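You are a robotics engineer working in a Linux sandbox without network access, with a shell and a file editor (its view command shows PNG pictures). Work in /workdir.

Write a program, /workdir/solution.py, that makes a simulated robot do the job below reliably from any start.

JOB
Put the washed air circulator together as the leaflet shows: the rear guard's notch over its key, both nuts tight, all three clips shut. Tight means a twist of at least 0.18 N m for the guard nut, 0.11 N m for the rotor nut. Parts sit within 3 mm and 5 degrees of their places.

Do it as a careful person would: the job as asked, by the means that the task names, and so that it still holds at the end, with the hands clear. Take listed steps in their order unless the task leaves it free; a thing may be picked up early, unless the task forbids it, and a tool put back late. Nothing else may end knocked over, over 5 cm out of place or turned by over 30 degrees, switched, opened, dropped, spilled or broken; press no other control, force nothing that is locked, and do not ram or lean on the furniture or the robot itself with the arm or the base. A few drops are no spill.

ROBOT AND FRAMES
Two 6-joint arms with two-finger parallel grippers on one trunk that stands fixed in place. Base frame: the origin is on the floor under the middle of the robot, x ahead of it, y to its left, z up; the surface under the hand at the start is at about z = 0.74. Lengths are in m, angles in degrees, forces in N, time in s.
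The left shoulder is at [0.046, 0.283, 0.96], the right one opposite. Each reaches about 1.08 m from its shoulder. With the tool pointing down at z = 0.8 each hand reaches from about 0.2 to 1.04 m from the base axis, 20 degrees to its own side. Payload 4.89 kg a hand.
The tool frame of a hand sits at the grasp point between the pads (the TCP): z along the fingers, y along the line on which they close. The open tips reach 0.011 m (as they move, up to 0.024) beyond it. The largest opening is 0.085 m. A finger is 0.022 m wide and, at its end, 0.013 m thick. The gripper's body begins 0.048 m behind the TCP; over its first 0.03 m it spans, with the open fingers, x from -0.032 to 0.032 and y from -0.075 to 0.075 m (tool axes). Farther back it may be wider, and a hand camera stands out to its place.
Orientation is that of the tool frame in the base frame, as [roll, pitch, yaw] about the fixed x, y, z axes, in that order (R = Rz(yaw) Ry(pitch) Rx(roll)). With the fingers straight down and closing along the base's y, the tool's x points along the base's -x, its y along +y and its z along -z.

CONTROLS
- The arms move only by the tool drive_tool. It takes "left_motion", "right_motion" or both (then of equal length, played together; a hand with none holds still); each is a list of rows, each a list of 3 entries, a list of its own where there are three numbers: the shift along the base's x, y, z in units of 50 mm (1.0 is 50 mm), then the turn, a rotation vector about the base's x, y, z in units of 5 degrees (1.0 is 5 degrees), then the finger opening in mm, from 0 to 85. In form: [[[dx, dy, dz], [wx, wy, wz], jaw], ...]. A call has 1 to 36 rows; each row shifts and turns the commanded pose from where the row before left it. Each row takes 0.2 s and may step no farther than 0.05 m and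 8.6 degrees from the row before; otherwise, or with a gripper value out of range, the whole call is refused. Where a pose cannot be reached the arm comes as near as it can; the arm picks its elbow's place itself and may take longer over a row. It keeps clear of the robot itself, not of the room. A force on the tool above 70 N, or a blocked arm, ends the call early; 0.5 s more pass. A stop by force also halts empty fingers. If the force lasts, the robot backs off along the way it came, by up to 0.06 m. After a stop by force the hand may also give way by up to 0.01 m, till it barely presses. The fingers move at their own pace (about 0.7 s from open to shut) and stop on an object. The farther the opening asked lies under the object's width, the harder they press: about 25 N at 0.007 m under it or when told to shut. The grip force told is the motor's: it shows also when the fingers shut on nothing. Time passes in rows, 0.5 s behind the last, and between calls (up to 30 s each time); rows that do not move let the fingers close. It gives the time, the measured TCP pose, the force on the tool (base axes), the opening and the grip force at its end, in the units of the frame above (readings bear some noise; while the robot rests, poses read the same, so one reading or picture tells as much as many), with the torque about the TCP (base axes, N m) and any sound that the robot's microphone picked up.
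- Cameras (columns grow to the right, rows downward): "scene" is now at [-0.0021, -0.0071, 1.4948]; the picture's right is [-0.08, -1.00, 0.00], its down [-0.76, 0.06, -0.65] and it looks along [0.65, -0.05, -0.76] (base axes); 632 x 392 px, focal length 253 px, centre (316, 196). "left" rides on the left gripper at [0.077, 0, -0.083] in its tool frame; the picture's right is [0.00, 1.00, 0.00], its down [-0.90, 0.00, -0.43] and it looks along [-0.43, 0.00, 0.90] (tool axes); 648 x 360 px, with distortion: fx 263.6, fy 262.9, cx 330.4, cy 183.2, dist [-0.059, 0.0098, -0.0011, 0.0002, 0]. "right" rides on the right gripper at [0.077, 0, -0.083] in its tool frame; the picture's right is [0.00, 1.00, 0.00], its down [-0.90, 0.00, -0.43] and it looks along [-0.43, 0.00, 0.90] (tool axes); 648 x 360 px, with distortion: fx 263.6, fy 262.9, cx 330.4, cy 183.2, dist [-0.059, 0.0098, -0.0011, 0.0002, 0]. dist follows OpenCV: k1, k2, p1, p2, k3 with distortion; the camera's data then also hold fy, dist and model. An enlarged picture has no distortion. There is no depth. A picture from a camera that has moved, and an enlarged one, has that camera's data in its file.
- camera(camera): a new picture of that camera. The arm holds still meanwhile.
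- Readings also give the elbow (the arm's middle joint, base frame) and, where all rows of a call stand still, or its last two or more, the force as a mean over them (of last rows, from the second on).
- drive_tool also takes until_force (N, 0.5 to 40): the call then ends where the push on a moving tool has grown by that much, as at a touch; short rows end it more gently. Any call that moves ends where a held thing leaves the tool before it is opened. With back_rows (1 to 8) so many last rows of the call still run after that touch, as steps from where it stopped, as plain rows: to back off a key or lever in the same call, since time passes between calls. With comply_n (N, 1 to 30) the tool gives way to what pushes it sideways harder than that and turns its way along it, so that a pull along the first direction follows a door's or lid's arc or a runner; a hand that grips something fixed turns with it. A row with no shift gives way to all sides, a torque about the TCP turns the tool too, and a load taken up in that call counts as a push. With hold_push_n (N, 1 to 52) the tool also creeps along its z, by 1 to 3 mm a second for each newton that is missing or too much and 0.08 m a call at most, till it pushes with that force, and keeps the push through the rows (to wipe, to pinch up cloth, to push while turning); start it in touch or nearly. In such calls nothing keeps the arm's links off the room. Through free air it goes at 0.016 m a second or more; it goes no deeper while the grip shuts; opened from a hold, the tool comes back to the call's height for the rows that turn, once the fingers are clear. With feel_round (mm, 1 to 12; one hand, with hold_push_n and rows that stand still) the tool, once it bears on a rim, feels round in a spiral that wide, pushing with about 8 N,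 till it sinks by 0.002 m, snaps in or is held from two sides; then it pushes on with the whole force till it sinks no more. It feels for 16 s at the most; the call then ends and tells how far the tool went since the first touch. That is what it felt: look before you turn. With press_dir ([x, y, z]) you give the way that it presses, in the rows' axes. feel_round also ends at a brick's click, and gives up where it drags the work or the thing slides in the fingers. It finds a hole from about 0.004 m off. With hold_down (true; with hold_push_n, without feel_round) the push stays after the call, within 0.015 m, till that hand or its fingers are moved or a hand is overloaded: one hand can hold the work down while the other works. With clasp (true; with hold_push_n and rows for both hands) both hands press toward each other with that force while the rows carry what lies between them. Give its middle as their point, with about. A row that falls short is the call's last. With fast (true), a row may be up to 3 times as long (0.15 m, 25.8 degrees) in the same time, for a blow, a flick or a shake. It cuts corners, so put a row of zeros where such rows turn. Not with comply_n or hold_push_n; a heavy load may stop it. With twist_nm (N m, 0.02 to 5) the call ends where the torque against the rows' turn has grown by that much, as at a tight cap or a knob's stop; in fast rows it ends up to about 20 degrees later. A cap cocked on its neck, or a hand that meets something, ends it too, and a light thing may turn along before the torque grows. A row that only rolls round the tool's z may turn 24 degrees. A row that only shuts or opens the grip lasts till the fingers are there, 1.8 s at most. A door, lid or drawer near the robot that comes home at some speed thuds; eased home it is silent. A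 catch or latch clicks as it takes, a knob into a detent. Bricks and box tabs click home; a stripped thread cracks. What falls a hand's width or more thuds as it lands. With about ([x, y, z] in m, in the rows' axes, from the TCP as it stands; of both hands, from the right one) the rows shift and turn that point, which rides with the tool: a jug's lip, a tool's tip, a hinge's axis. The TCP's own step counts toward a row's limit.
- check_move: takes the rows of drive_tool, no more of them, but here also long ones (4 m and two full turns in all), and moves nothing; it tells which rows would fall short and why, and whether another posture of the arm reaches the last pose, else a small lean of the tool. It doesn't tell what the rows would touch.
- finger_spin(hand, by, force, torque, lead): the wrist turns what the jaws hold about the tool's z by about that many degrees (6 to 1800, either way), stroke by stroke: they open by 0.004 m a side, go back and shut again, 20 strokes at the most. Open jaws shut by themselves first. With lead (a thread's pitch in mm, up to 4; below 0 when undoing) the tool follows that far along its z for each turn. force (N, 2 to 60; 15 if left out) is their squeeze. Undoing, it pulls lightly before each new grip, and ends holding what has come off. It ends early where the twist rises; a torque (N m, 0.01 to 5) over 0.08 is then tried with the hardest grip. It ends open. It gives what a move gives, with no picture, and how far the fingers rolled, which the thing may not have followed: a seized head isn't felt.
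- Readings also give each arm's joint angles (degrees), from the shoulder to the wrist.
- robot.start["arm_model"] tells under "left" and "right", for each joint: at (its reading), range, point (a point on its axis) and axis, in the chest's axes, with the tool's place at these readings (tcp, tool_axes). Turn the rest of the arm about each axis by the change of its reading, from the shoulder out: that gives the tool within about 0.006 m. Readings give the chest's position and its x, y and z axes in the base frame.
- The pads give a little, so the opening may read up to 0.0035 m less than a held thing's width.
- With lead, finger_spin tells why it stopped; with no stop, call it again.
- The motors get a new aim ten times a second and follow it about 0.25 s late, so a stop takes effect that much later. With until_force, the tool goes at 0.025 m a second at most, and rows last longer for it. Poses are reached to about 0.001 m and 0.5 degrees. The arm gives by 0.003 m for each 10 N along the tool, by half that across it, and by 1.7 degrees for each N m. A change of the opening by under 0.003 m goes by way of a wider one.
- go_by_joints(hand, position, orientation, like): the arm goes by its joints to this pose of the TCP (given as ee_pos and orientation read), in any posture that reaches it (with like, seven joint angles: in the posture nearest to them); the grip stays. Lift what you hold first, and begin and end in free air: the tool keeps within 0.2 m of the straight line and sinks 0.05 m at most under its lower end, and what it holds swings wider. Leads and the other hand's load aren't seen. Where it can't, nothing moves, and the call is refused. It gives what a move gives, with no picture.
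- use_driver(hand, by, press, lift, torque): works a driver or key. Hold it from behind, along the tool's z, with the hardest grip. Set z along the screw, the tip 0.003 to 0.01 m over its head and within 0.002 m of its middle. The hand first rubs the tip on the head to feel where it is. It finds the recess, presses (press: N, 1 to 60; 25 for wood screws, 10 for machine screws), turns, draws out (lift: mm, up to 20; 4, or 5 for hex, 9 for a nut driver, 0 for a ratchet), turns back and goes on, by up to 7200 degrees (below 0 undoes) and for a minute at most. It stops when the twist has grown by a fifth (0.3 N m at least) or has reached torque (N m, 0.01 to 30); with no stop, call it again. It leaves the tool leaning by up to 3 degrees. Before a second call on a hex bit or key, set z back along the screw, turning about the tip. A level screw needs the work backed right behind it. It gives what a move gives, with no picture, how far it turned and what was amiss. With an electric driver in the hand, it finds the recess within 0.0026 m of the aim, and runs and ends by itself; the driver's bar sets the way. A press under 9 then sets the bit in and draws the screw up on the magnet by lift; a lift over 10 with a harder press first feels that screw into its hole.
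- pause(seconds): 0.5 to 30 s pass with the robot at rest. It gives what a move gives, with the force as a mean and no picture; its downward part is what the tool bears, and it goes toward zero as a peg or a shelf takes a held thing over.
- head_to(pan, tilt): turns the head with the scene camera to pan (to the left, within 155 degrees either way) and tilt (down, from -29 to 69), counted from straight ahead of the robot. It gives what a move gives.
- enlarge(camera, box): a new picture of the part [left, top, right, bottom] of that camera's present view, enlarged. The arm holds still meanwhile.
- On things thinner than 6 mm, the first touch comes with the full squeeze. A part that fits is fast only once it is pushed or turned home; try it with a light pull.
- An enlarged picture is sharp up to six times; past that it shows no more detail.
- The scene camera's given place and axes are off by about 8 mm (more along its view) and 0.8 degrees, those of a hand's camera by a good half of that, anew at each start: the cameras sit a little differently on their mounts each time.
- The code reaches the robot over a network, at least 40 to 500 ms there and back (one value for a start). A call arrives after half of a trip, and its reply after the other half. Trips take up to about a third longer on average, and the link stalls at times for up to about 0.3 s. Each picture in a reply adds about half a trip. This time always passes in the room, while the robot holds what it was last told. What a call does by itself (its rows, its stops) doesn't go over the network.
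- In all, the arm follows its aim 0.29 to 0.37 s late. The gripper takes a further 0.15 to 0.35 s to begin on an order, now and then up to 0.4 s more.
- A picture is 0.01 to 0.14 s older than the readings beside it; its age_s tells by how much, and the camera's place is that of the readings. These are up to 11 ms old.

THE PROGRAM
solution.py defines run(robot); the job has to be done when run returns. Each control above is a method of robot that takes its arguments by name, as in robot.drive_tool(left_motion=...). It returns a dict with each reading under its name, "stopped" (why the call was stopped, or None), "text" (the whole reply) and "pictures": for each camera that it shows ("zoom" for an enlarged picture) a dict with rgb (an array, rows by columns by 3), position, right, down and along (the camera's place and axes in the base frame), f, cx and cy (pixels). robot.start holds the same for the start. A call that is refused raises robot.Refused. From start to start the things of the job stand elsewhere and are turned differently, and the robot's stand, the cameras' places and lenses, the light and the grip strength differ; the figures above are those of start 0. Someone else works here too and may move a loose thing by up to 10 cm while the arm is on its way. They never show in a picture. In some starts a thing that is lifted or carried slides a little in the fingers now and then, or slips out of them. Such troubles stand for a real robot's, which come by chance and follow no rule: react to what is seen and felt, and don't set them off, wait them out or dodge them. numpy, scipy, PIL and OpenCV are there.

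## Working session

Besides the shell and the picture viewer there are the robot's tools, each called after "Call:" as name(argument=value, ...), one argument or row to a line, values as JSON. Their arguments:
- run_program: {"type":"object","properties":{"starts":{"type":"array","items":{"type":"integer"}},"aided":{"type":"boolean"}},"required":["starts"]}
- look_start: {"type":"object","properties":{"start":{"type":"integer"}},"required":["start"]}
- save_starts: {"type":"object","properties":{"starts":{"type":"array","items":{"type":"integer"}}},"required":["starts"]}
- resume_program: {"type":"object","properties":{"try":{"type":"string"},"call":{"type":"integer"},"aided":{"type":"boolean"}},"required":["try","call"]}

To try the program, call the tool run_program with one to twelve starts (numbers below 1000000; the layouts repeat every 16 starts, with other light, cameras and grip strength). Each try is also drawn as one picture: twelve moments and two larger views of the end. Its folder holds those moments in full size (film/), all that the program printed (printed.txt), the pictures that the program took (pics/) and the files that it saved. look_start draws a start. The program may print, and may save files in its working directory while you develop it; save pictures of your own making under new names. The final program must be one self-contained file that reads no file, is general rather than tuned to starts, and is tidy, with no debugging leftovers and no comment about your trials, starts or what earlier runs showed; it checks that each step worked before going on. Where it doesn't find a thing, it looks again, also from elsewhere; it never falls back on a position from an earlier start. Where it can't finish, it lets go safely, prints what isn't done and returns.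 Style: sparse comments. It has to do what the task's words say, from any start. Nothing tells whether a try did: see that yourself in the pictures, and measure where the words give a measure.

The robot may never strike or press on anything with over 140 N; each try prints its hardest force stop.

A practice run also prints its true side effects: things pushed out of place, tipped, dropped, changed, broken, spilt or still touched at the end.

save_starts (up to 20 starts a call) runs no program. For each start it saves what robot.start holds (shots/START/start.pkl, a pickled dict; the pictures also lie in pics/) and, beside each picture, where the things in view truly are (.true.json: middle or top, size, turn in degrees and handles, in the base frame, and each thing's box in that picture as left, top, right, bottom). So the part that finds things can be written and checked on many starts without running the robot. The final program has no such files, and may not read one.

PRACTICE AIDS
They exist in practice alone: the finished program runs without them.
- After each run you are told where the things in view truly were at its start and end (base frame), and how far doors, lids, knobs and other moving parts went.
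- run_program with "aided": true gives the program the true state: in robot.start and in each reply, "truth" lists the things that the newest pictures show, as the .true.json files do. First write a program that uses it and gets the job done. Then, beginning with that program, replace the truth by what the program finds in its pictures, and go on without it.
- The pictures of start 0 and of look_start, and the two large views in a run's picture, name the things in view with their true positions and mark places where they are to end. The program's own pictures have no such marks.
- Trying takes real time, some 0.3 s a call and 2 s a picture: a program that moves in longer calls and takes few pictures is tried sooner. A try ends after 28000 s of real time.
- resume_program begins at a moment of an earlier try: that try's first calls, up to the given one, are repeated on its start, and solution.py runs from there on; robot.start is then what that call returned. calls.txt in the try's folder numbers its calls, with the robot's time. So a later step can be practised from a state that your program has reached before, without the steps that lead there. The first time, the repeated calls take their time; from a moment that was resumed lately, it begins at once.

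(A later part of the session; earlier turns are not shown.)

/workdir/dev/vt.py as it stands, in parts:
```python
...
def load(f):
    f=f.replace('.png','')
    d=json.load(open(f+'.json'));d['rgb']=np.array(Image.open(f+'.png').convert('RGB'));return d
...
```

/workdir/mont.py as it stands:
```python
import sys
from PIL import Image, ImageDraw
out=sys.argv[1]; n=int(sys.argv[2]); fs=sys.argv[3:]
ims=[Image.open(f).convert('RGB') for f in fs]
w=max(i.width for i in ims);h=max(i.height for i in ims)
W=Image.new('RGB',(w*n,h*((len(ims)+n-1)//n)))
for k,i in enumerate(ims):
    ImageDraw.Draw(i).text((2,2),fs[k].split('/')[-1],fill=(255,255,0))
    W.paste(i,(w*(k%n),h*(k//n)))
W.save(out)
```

View /workdir/pics/m.png

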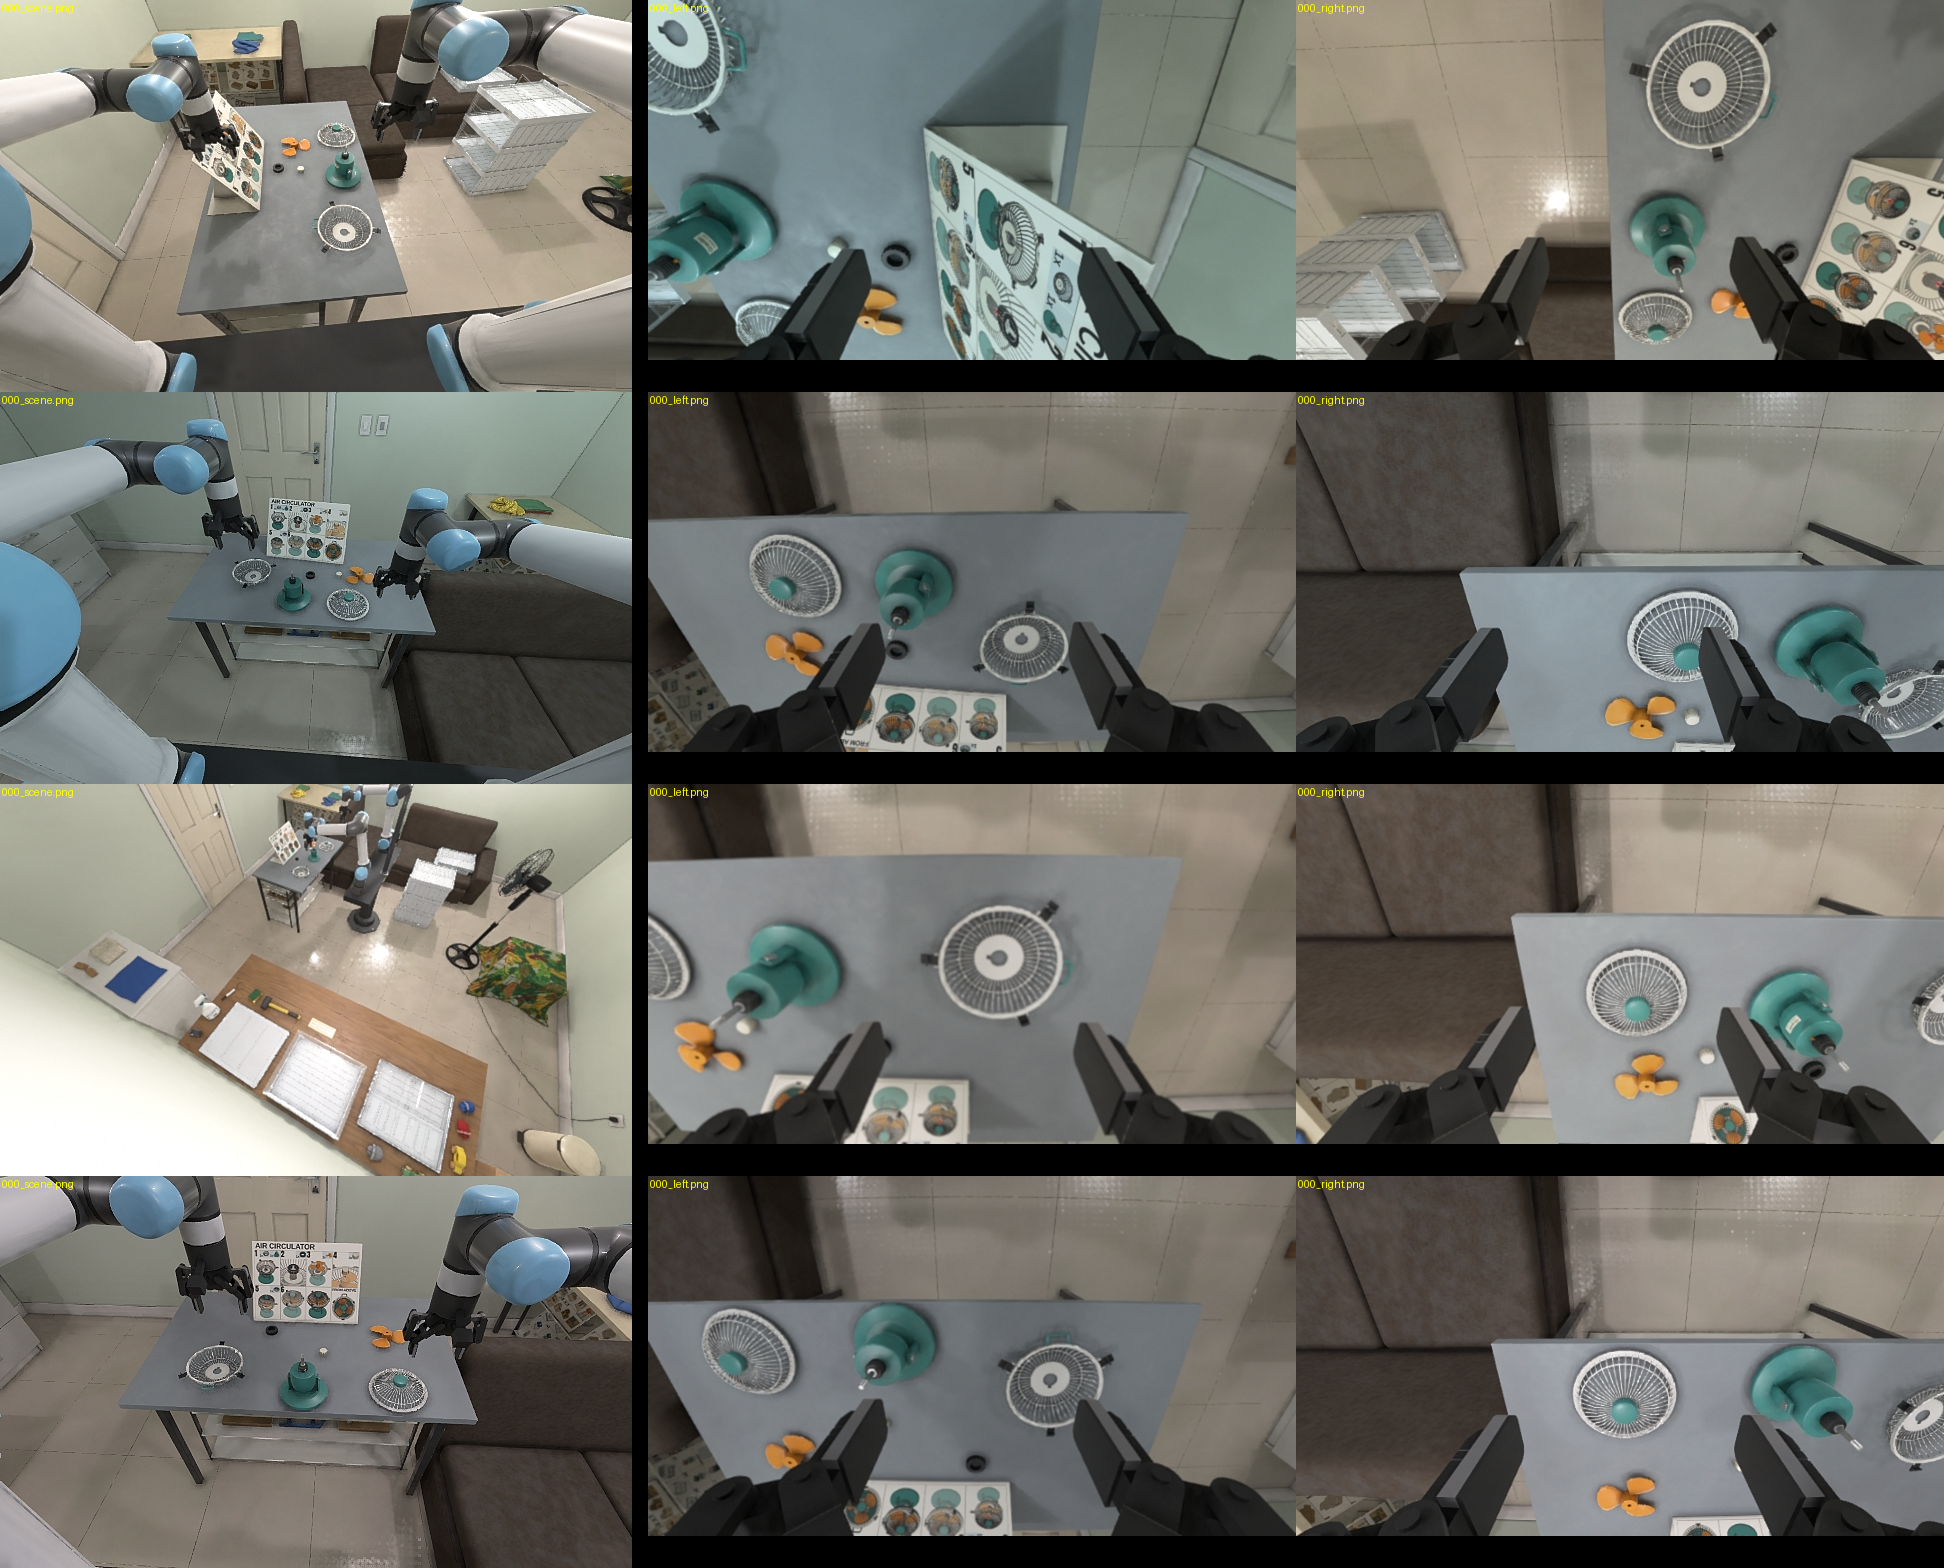

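View /workdir/pics/m2.png

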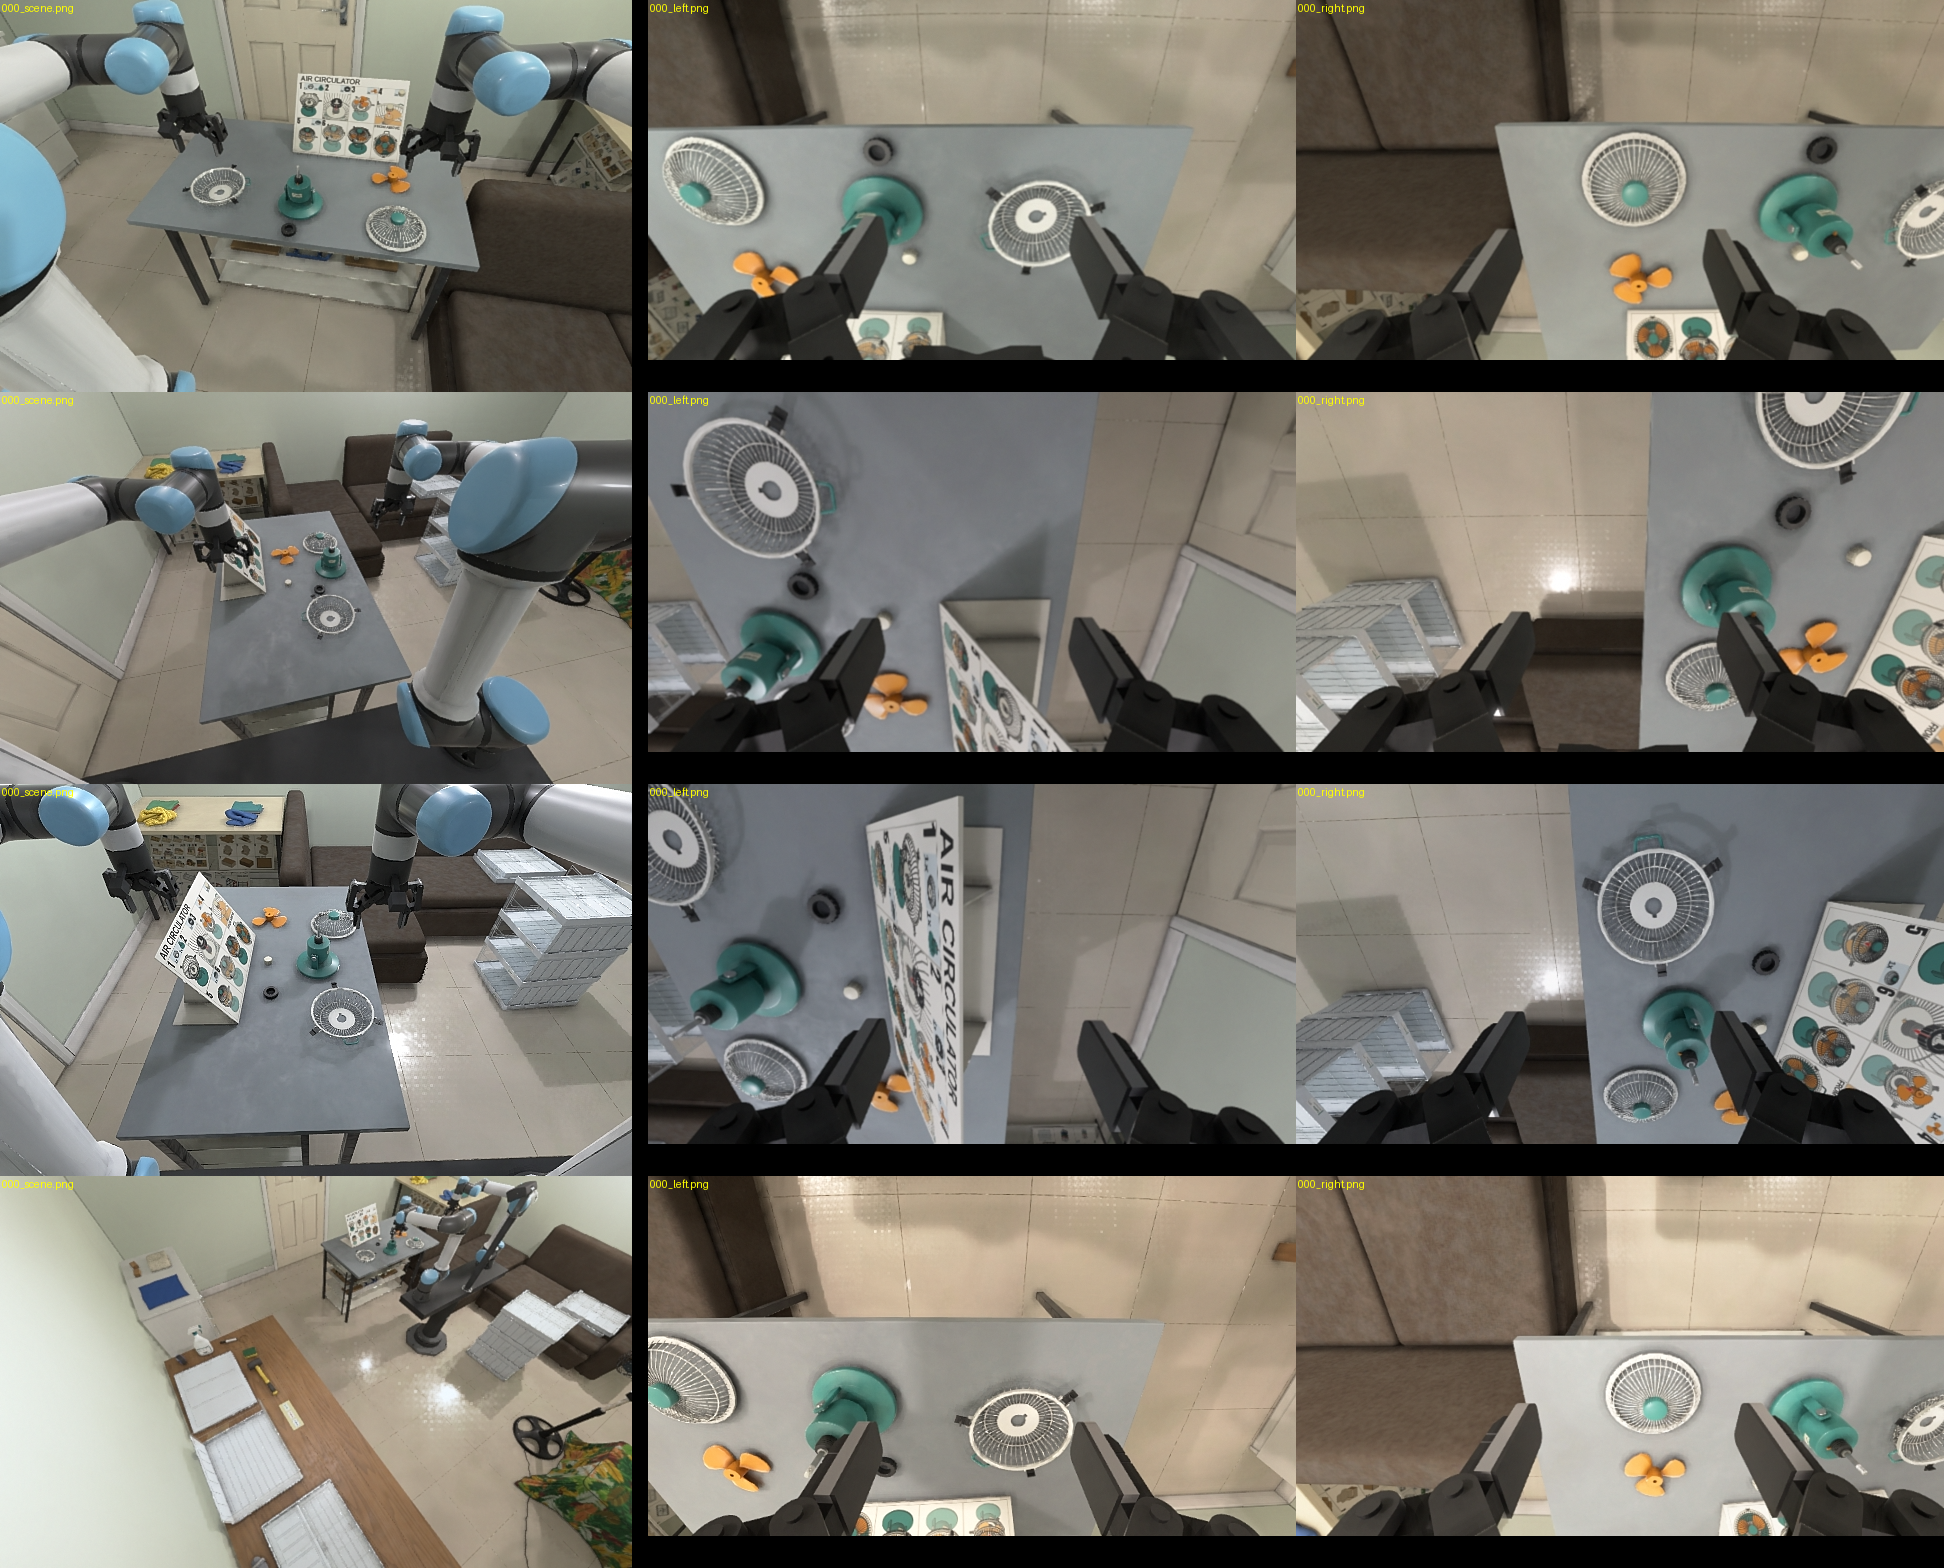

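```bash
cd /workdir && for r in 004 005 007 012 013 014 015; do echo $r $(ls runs/${r}_start3/pics/*.png | xargs -n1 basename | tr '\n' ' '); done; python3 mont.py pics/m.png 3 $(ls runs/005_start3/pics/*.png | tail -n 15); python3 mont.py pics/m2.png 3 $(ls runs/012_start3/pics/*.png runs/013_start3/pics/*.png runs/014_start3/pics/*.png runs/015_start3/pics/*.png| grep -v 000_ | tail -n 18)
```

```text
004 000_left.png 000_right.png 000_scene.png 004_left.png 005_zoom.png 008_left.png 009_zoom.png 011_left.png 012_zoom.png 016_left.png 017_zoom.png 021_left.png 022_zoom.png 023_zoom.png 025_left.png 026_zoom.png 028_left.png 029_zoom.png 033_left.png 034_zoom.png 038_left.png 039_zoom.png 044_right.png 045_zoom.png 046_zoom.png 049_right.png 050_zoom.png 053_right.png 054_zoom.png
005 000_left.png 000_right.png 000_scene.png 003_right.png 004_zoom.png 005_zoom.png 010_right.png 012_zoom.png 015_right.png 016_zoom.png 023_left.png 024_zoom.png 025_zoom.png 027_left.png 028_zoom.png 029_zoom.png 038_left.png 044_left.png 050_left.png 056_left.png 058_left.png 060_left.png 063_left.png 064_zoom.png
007 000_left.png 000_right.png 000_scene.png 007_left.png 010_left.png 013_left.png 015_left.png 021_left.png 022_zoom.png 029_left.png 037_left.png
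012 084_right.png 087_right.png 091_right.png 097_zoom.png 099_zoom.png 101_zoom.png
013 115_right.png 123_right.png 126_right.png 130_right.png 134_zoom.png 146_zoom.png 149_left.png 153_left.png
014 157_left.png 160_left.png 162_left.png 171_right.png 174_right.png 176_right.png 179_right.png
015 186_left.png 190_left.png 198_left.png 201_left.png 205_left.png 213_left.png 221_left.png 224_left.png
```

View /workdir/pics/m.png

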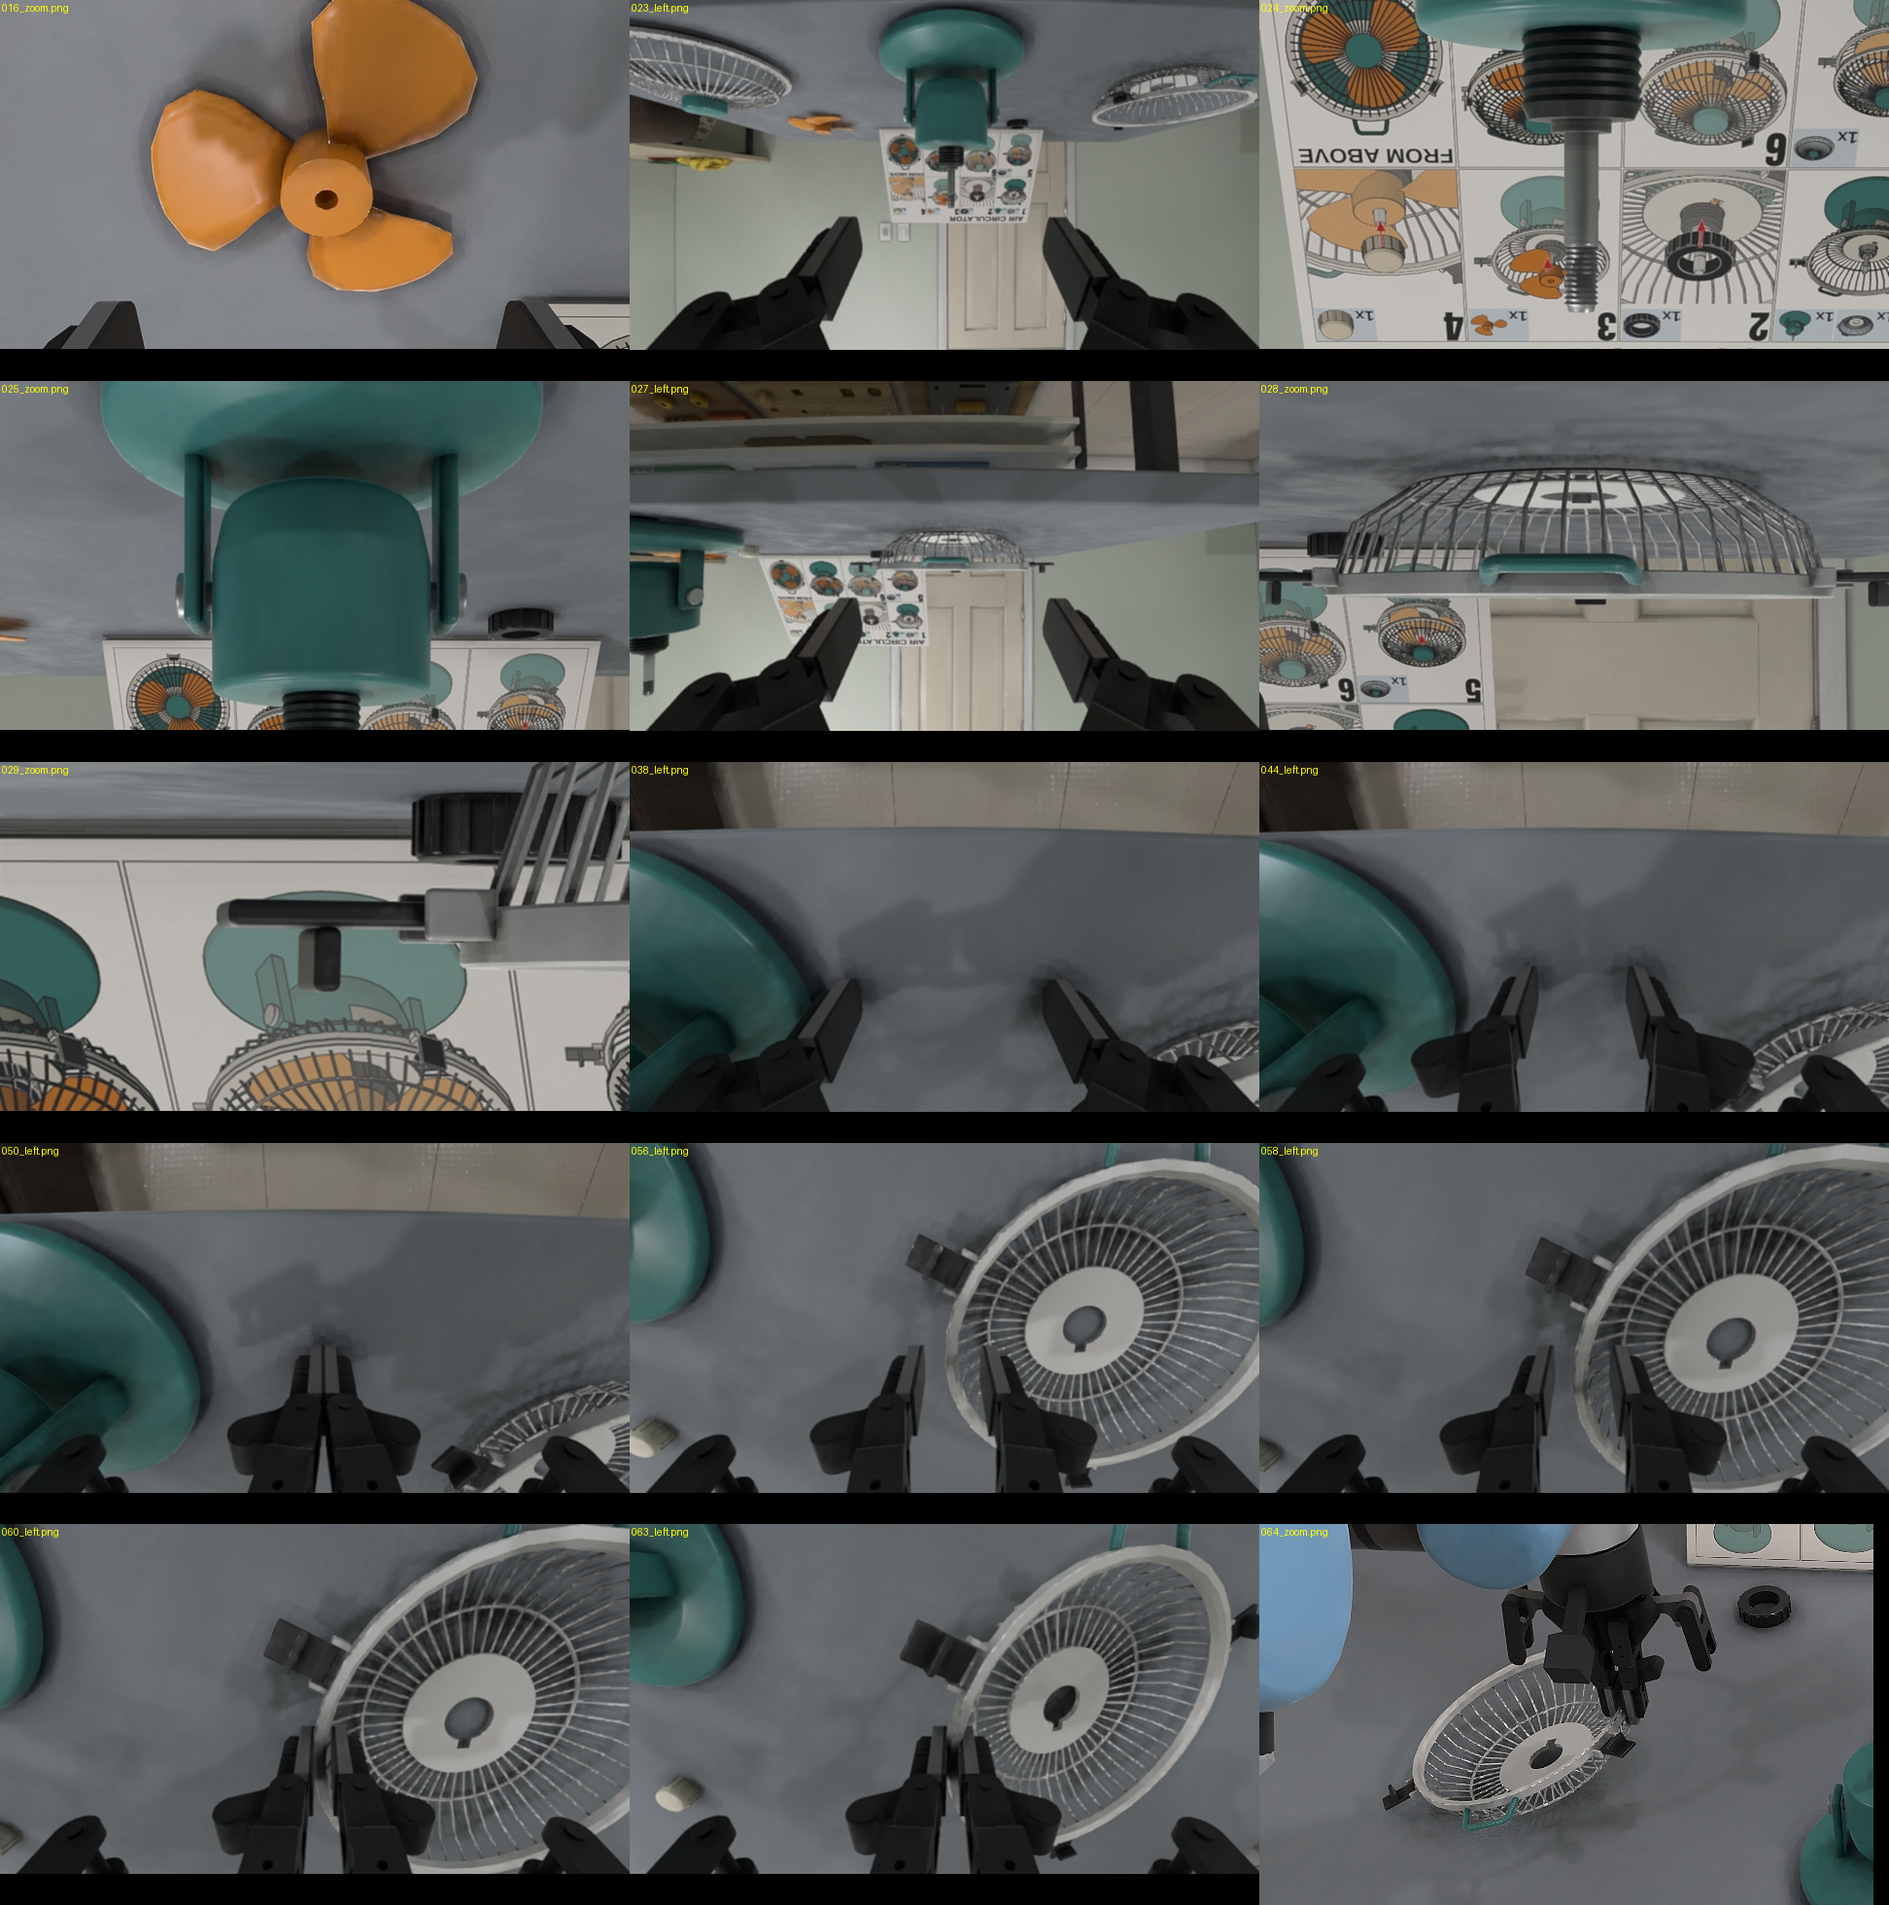

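View /workdir/pics/m2.png

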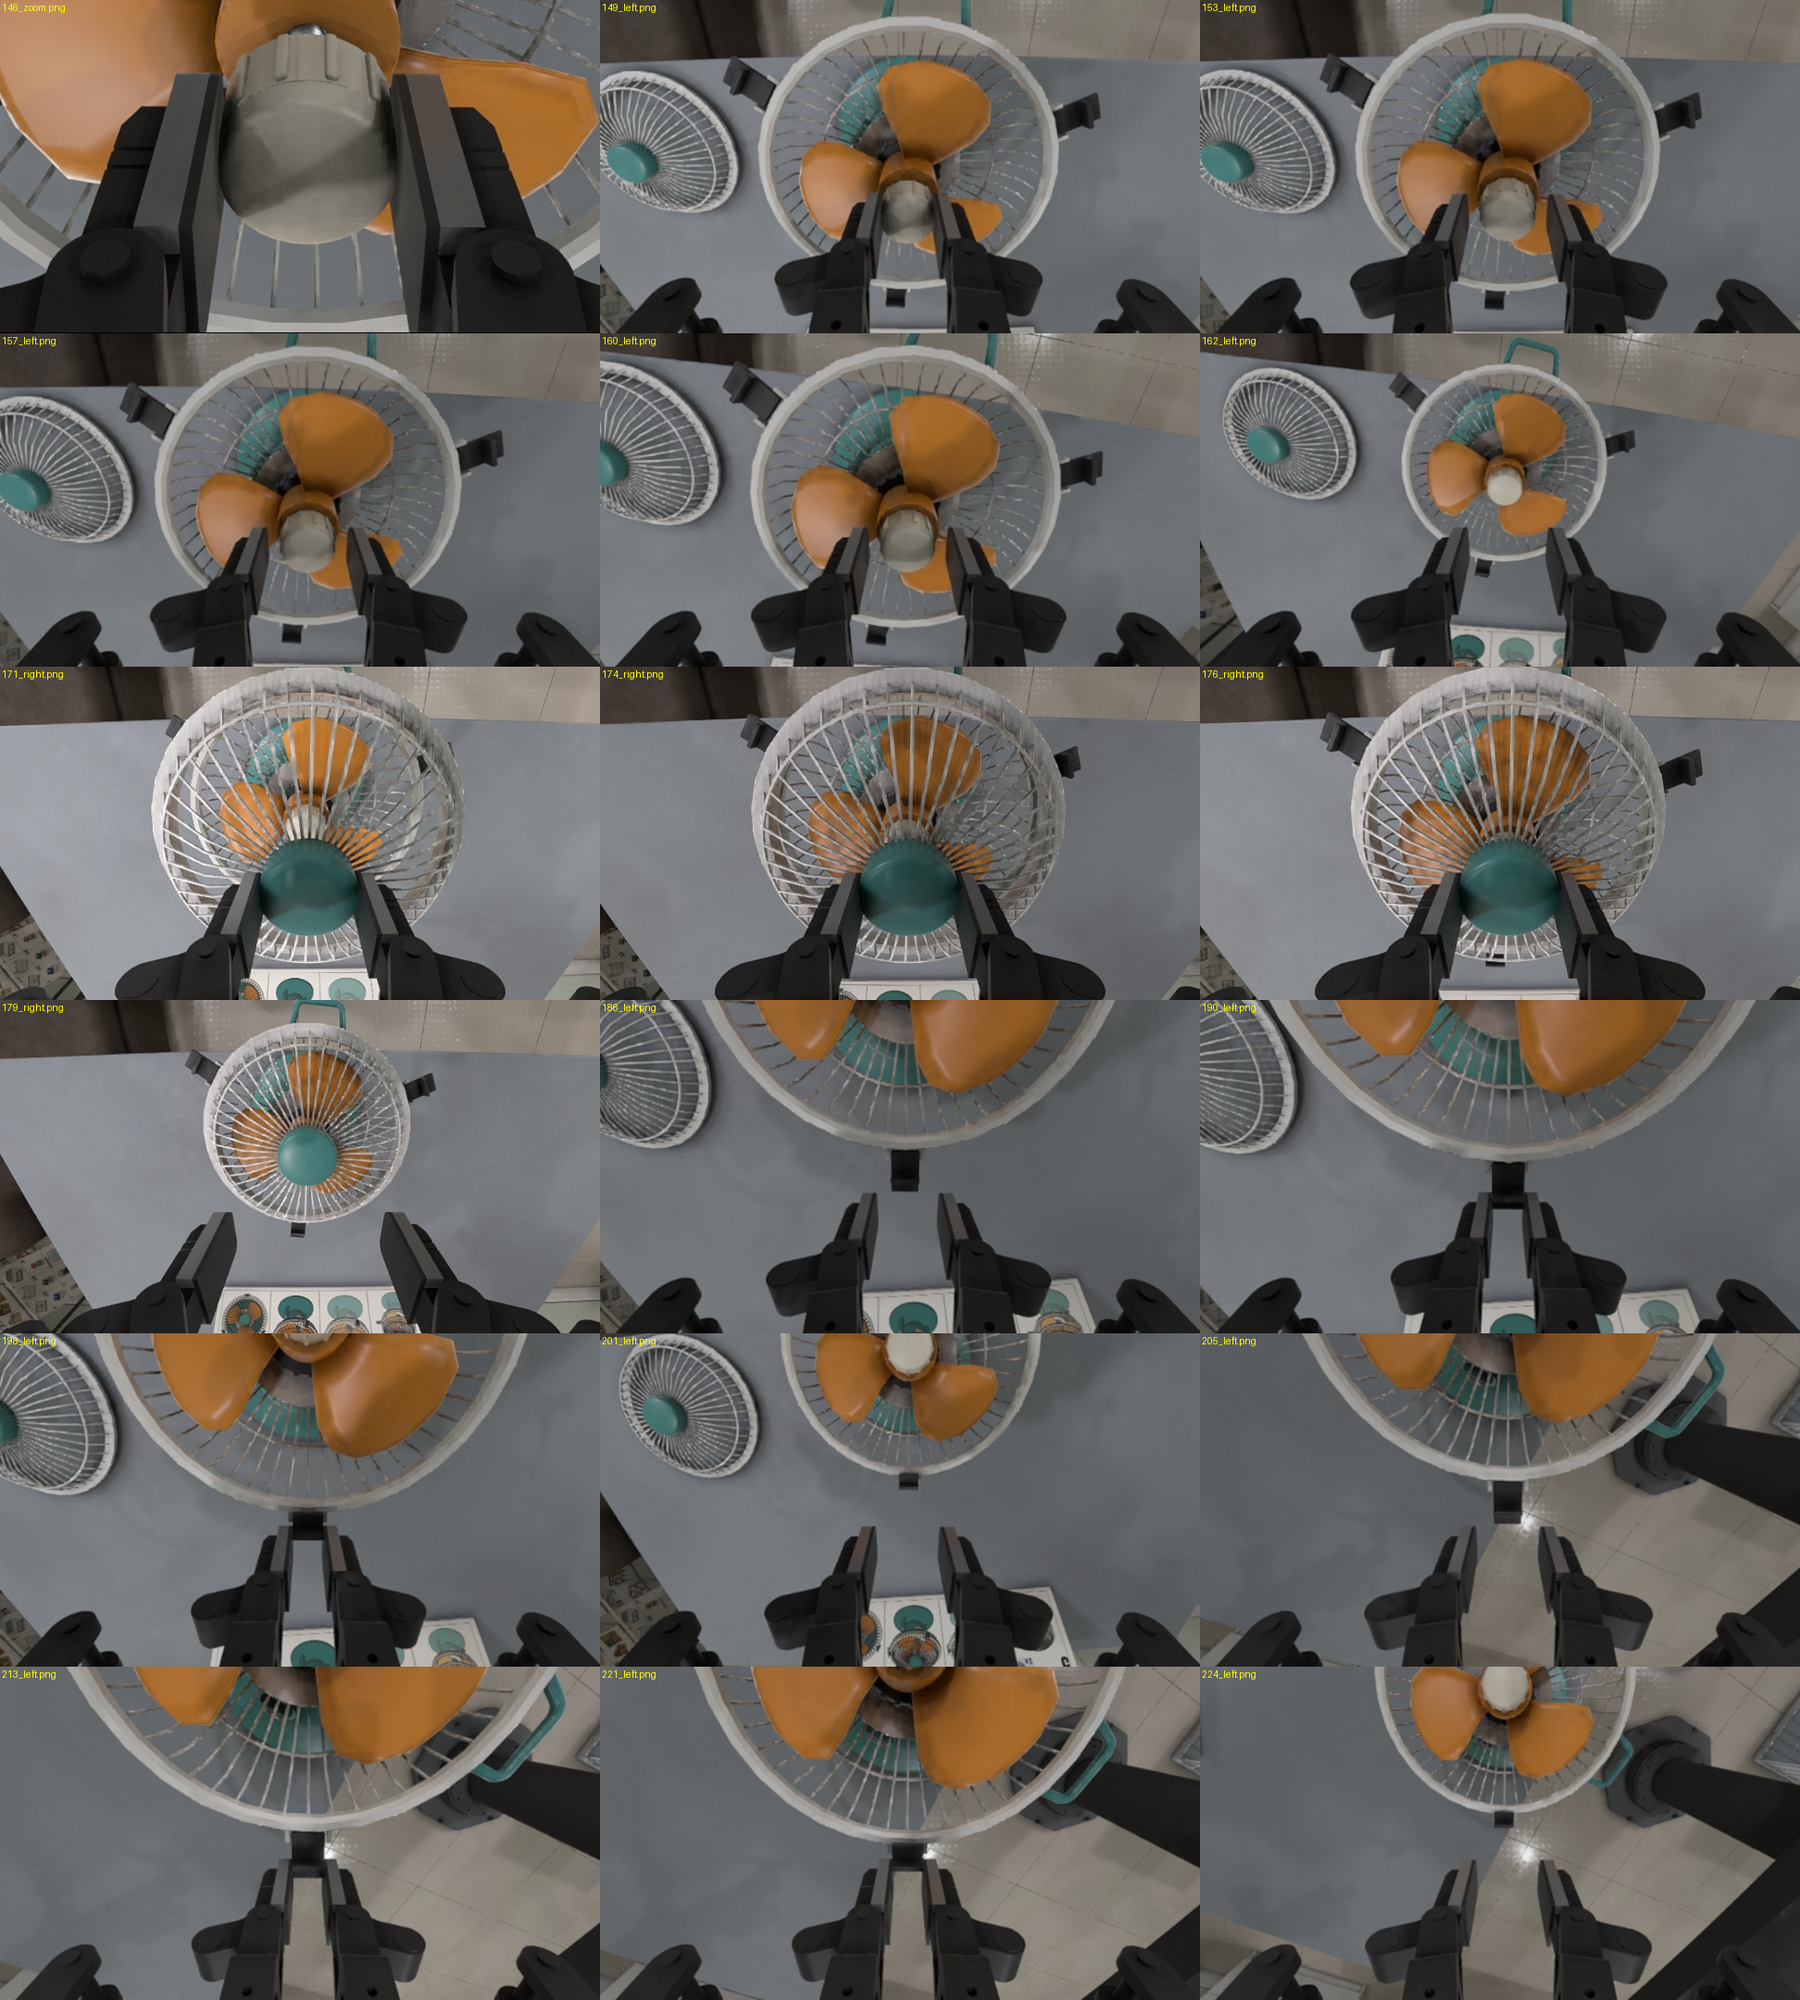

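```bash
cd /workdir && python3 - <<'E'
import pickle,numpy as np
np.set_printoptions(precision=4,suppress=True,linewidth=150)
for s in (3,6):
    st=pickle.load(open(f'shots/{s}/start.pkl','rb'))
    print([k for k in st])
    print(st['chest position'],st['left_joint angles'],st['left_elbow'],st['left_ee_pos'])
    m=st['arm_model']
    for h in ('left','right') if s==3 else ():
        print(h,{k:v for k,v in m[h].items() if k!='joints'})
        for j in m[h].get('joints',[]):print('  ',j)
print([pickle.load(open(f'shots/{s}/start.pkl','rb'))['chest position'][2] for s in range(16)])
E
tail -n 12 runs/015_start3/calls.txt | cut -c1-200; ls runs/015_start3
```

```text
['stopped', 'text', 'clock', 'left_ee_pos', 'left_orientation', 'left_force', 'left_ft_torque', 'left_finger_gap', 'left_grasp_force', 'left_joint angles', 'left_elbow', 'right_ee_pos', 'right_orientation', 'right_force', 'right_ft_torque', 'right_finger_gap', 'right_grasp_force', 'right_joint angles', 'right_elbow', 'chest position', 'chest axes', 'head pan, tilt', 'pictures', 'arm_model']
[-0.0001, 0.0001, 0.96] [5.3, 5.5, 0.0, 87.0, 92.5, 90.0, 5.4] [0.1021, 0.4077, 1.3824] [0.5781, 0.2368, 1.1239]
left {'at': [5.34, 5.54, 0.0, 86.96, 92.52, 89.98, 5.35], 'range': [[-170.0, 170.0], [-95.0, 112.0], [0.0, 0.0], [2.0, 164.0], [-66.0, 273.0], [-170.0, 170.0], [-175.0, 175.0]], 'point': [[0.06, 0.42, 0.0], [0.0472, 0.2826, 0.0], [0.0472, 0.2826, 0.0], [0.1002, 0.4092, 0.423], [0.4902, 0.3727, 0.4059], [0.4783, 0.2463, 0.4059], [0.5779, 0.2369, 0.3059]], 'axis': [[0.0, 0.0, -1.0], [0.0931, 0.9957, 0.0], [0.0, 0.0, 0.0], [0.0931, 0.9957, 0.0], [-0.0931, -0.9957, 0.0], [0.9957, -0.0931, 0.0003], [-0.0002, 0.0003, 1.0]], 'slides': [False, False, False, False, False, False, False], 'tcp': [0.5779, 0.2369, 0.1639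], 'tool_axes': [[-1.0, -0.0002, -0.0002], [-0.0002, 1.0, -0.0003], [0.0002, -0.0003, -1.0]]}
right {'at': [8.64, -0.39, 0.0, 100.31, 99.94, 89.98, 8.65], 'range': [[-170.0, 170.0], [-95.0, 112.0], [0.0, 0.0], [2.0, 164.0], [-66.0, 273.0], [-170.0, 170.0], [-175.0, 175.0]], 'point': [[0.06, -0.42, 0.0], [0.0393, -0.2836, 0.0], [0.0393, -0.2836, 0.0], [0.0561, -0.4135, 0.425], [0.4378, -0.3555, 0.3575], [0.4188, -0.2299, 0.3575], [0.5177, -0.2149, 0.2575]], 'axis': [[0.0, 0.0, 1.0], [-0.1503, 0.9886, 0.0], [0.0, 0.0, 0.0], [-0.1503, 0.9886, 0.0], [0.1503, -0.9886, 0.0], [-0.9886, -0.1503, -0.0004], [0.0004, 0.0005, -1.0]], 'slides': [False, False, False, False, False, False, False], 'tcp': [0.5177, -0.2148, 0.1155], 'tool_axes': [[-1.0, 0.0001, -0.0004], [0.0001, 1.0, 0.0005], [0.0004, 0.0005, -1.0]]}
['stopped', 'text', 'clock', 'left_ee_pos', 'left_orientation', 'left_force', 'left_ft_torque', 'left_finger_gap', 'left_grasp_force', 'left_joint angles', 'left_elbow', 'right_ee_pos', 'right_orientation', 'right_force', 'right_ft_torque', 'right_finger_gap', 'right_grasp_force', 'right_joint angles', 'right_elbow', 'chest position', 'chest axes', 'head pan, tilt', 'pictures', 'arm_model']
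[0.0001, 0.0, 0.96] [-7.2, 12.1, 0.0, 86.4, 98.5, 90.0, -7.2] [0.1485, 0.4249, 1.3748] [0.6494, 0.3596, 1.0755]
[0.9602, 0.96, 0.9599, 0.96, 0.9601, 0.9599, 0.96, 0.9601, 0.9599, 0.9601, 0.9602, 0.9599, 0.96, 0.9598, 0.96, 0.96]
178 612.7 s camera
179 614.8 s drive_tool
180 617.0 s drive_tool
181 618.8 s drive_tool
182 620.6 s drive_tool
183 622.4 s drive_tool
184 624.2 s drive_tool
185 626.1 s drive_tool
186 626.2 s camera
187 628.5 s drive_tool
188 629.9 s drive_tool
189 630.0 s camera
calls.txt
film
film.png
pics
printed.txt
solution.py
```

```bash
mkdir -p /workdir/src && cd /workdir && cat > src/a_base.py <<'E'
"""Assembles the air circulator: rear guard, guard nut, rotor, rotor nut, front guard, clips."""
import itertools

import cv2
import numpy as np
from scipy import ndimage
from scipy.optimize import least_squares
from scipy.spatial.transform import Rotation

TABLE = 0.74
UP = np.array([0.0, 0.0, 1.0])
TOOL_DOWN = np.diag([-1.0, 1.0, -1.0])


class Trouble(Exception):
    """A step did not work."""


# ---------------------------------------------------------------- geometry

def turn(vector):
    return Rotation.from_rotvec(vector).as_matrix()


def spin(degrees):
    return turn(np.radians(degrees) * UP)


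def radial(degrees):
    a = np.radians(degrees)
    return np.stack([np.cos(a), np.sin(a), np.zeros_like(a)], -1)


def bearing(v):
    return np.degrees(np.arctan2(v[..., 1], v[..., 0]))


def wrap(degrees, period=360.0):
    return (degrees + period / 2) % period - period / 2


def norm(v):
    return np.linalg.norm(v, axis=-1)


def unit(v):
    return v / np.maximum(norm(v), 1e-9)[..., None]


def tool_axes(yaw, lean=0.0, toward=0.0):
    """Fingers down and turned by yaw, then tipped by lean so that they point toward a bearing."""
    return turn(np.radians(lean) * radial(toward - 90.0)) @ spin(yaw) @ TOOL_DOWN


def tipping(axis):
    """Rotation vector that takes the vertical to this axis."""
    side = np.cross(UP, axis)
    return unit(side) * np.arctan2(norm(side), axis[2])


def tilt_of(axes):
    return np.degrees(np.arccos(np.clip(axes[2, 2], -1, 1)))


def yaw_of(axes):
    return bearing((turn(-tipping(axes[:, 2])) @ axes)[:, 0])


def fingertip(gap):
    """How far the fingertips reach beyond the TCP at this opening."""
    return np.interp(gap, [0.028, 0.044, 0.065, 0.085], [0.0237, 0.022, 0.018, 0.011])
E
cat > dev/kin_test.py <<'E'
import sys,pickle,numpy as np
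exec(open('src/a_base.py').read())
def ik(side,p,R):
    base=np.array([.06,.42*side,.96])
    z=R[...,2];w=p-.242*z;d=w-base
    head=bearing(d)+side*np.degrees(np.arcsin(np.clip(.1333/norm(d[...,:2]),-1,1)))
    u,n=radial(head),radial(head+90)
    a=unit(np.cross(z,n))
    k=w-.0997*a+side*.1333*n-base
    L=norm(k)
    c=(L**2-.425**2-.392**2)/(2*.425*.392)
    elbow=np.degrees(np.arccos(np.clip(c,-1,1)))
    roll=np.degrees(np.arctan2((np.cross(-a,R[...,0])*-z).sum(-1),(-a*R[...,0]).sum(-1)))
    up=np.arctan2(k[...,2],(k*u).sum(-1))+np.arccos(np.clip((L**2+.425**2-.392**2)/(2*L*.425),-1,1))
    return head,elbow,roll,base+.425*(u*np.cos(up)+UP*np.sin(up))
for s in (0,3,6):
    st=pickle.load(open(f'shots/{s}/start.pkl','rb'))
    for h,side in (('left',1),('right',-1)):
        print(ik(side,np.array(st[h+'_ee_pos']),Rotation.from_euler('xyz',st[h+'_orientation'],degrees=True).as_matrix()),st[h+'_joint angles'],st[h+'_elbow'])
E
python3 dev/kin_test.py; python3 -c "
import json
for f in ('004_start3/pics/004_left','004_start3/pics/005_zoom'):print(json.load(open('runs/'+f+'.json')))"; python3 mont.py pics/m.png 3 $(ls runs/004_start3/pics/*zoom.png | head -n 15)
```

```text
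(np.float64(-5.725051736992478), np.float64(99.22771051989862), np.float64(5.725051736992491), array([0.11843348, 0.41414176, 1.38092305])) [5.6, 7.9, 0.0, 99.3, 107.2, 90.0, 5.7] [0.1178, 0.4072, 1.3801]
(np.float64(4.822763922425125), np.float64(99.78925552940163), np.float64(-4.822763922425122), array([ 0.02517781, -0.42293803,  1.38356084])) [4.7, -4.8, 0.0, 99.9, 95.1, 90.0, 4.7] [0.0224, -0.4171, 1.3821]
(np.float64(-5.435407691907741), np.float64(86.84783365088444), np.float64(5.435407691907747), array([0.10160639, 0.4160411 , 1.38293999])) [5.3, 5.5, 0.0, 87.0, 92.5, 90.0, 5.4] [0.1021, 0.4077, 1.3824]
(np.float64(8.748074063136075), np.float64(100.20485152561037), np.float64(-8.74807406313607), array([ 0.0577626 , -0.42034429,  1.38499397])) [8.6, -0.4, 0.0, 100.3, 99.9, 90.0, 8.6] [0.0567, -0.4129, 1.3853]
(np.float64(7.150853695023716), np.float64(86.28038737716452), np.float64(-7.150853695023706), array([0.14919488, 0.43119021, 1.37538422])) [-7.2, 12.1, 0.0, 86.4, 98.5, 90.0, -7.2] [0.1485, 0.4249, 1.3748]
(np.float64(14.394961456189668), np.float64(90.20364677922201), np.float64(-14.394961456189664), array([ 0.09561908, -0.41085791,  1.38340607])) [14.3, 4.9, 0.0, 90.3, 95.2, 90.0, 14.3] [0.0942, -0.4041, 1.3806]
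{'position': [0.6688, 0.0799, 1.0498], 'right': [0.0007, 1.0, 0.0005], 'down': [0.9034, -0.0008, 0.4288], 'along': [0.4288, 0.0002, -0.9034], 'f': 263.6, 'cx': 330.4, 'cy': 183.2, 'fy': 262.9, 'dist': [-0.059, 0.0098, -0.0011, 0.0002, 0], 'model': 'radial', 'age_s': 0.052}
{'position': [0.6687, 0.0801, 1.05], 'right': [0.0006, 1.0, -0.0002], 'down': [0.9029, -0.0004, 0.4298], 'along': [0.4298, -0.0005, -0.9029], 'f': 734.6, 'cx': 329.6, 'cy': 452.1, 'age_s': 0.045}
```

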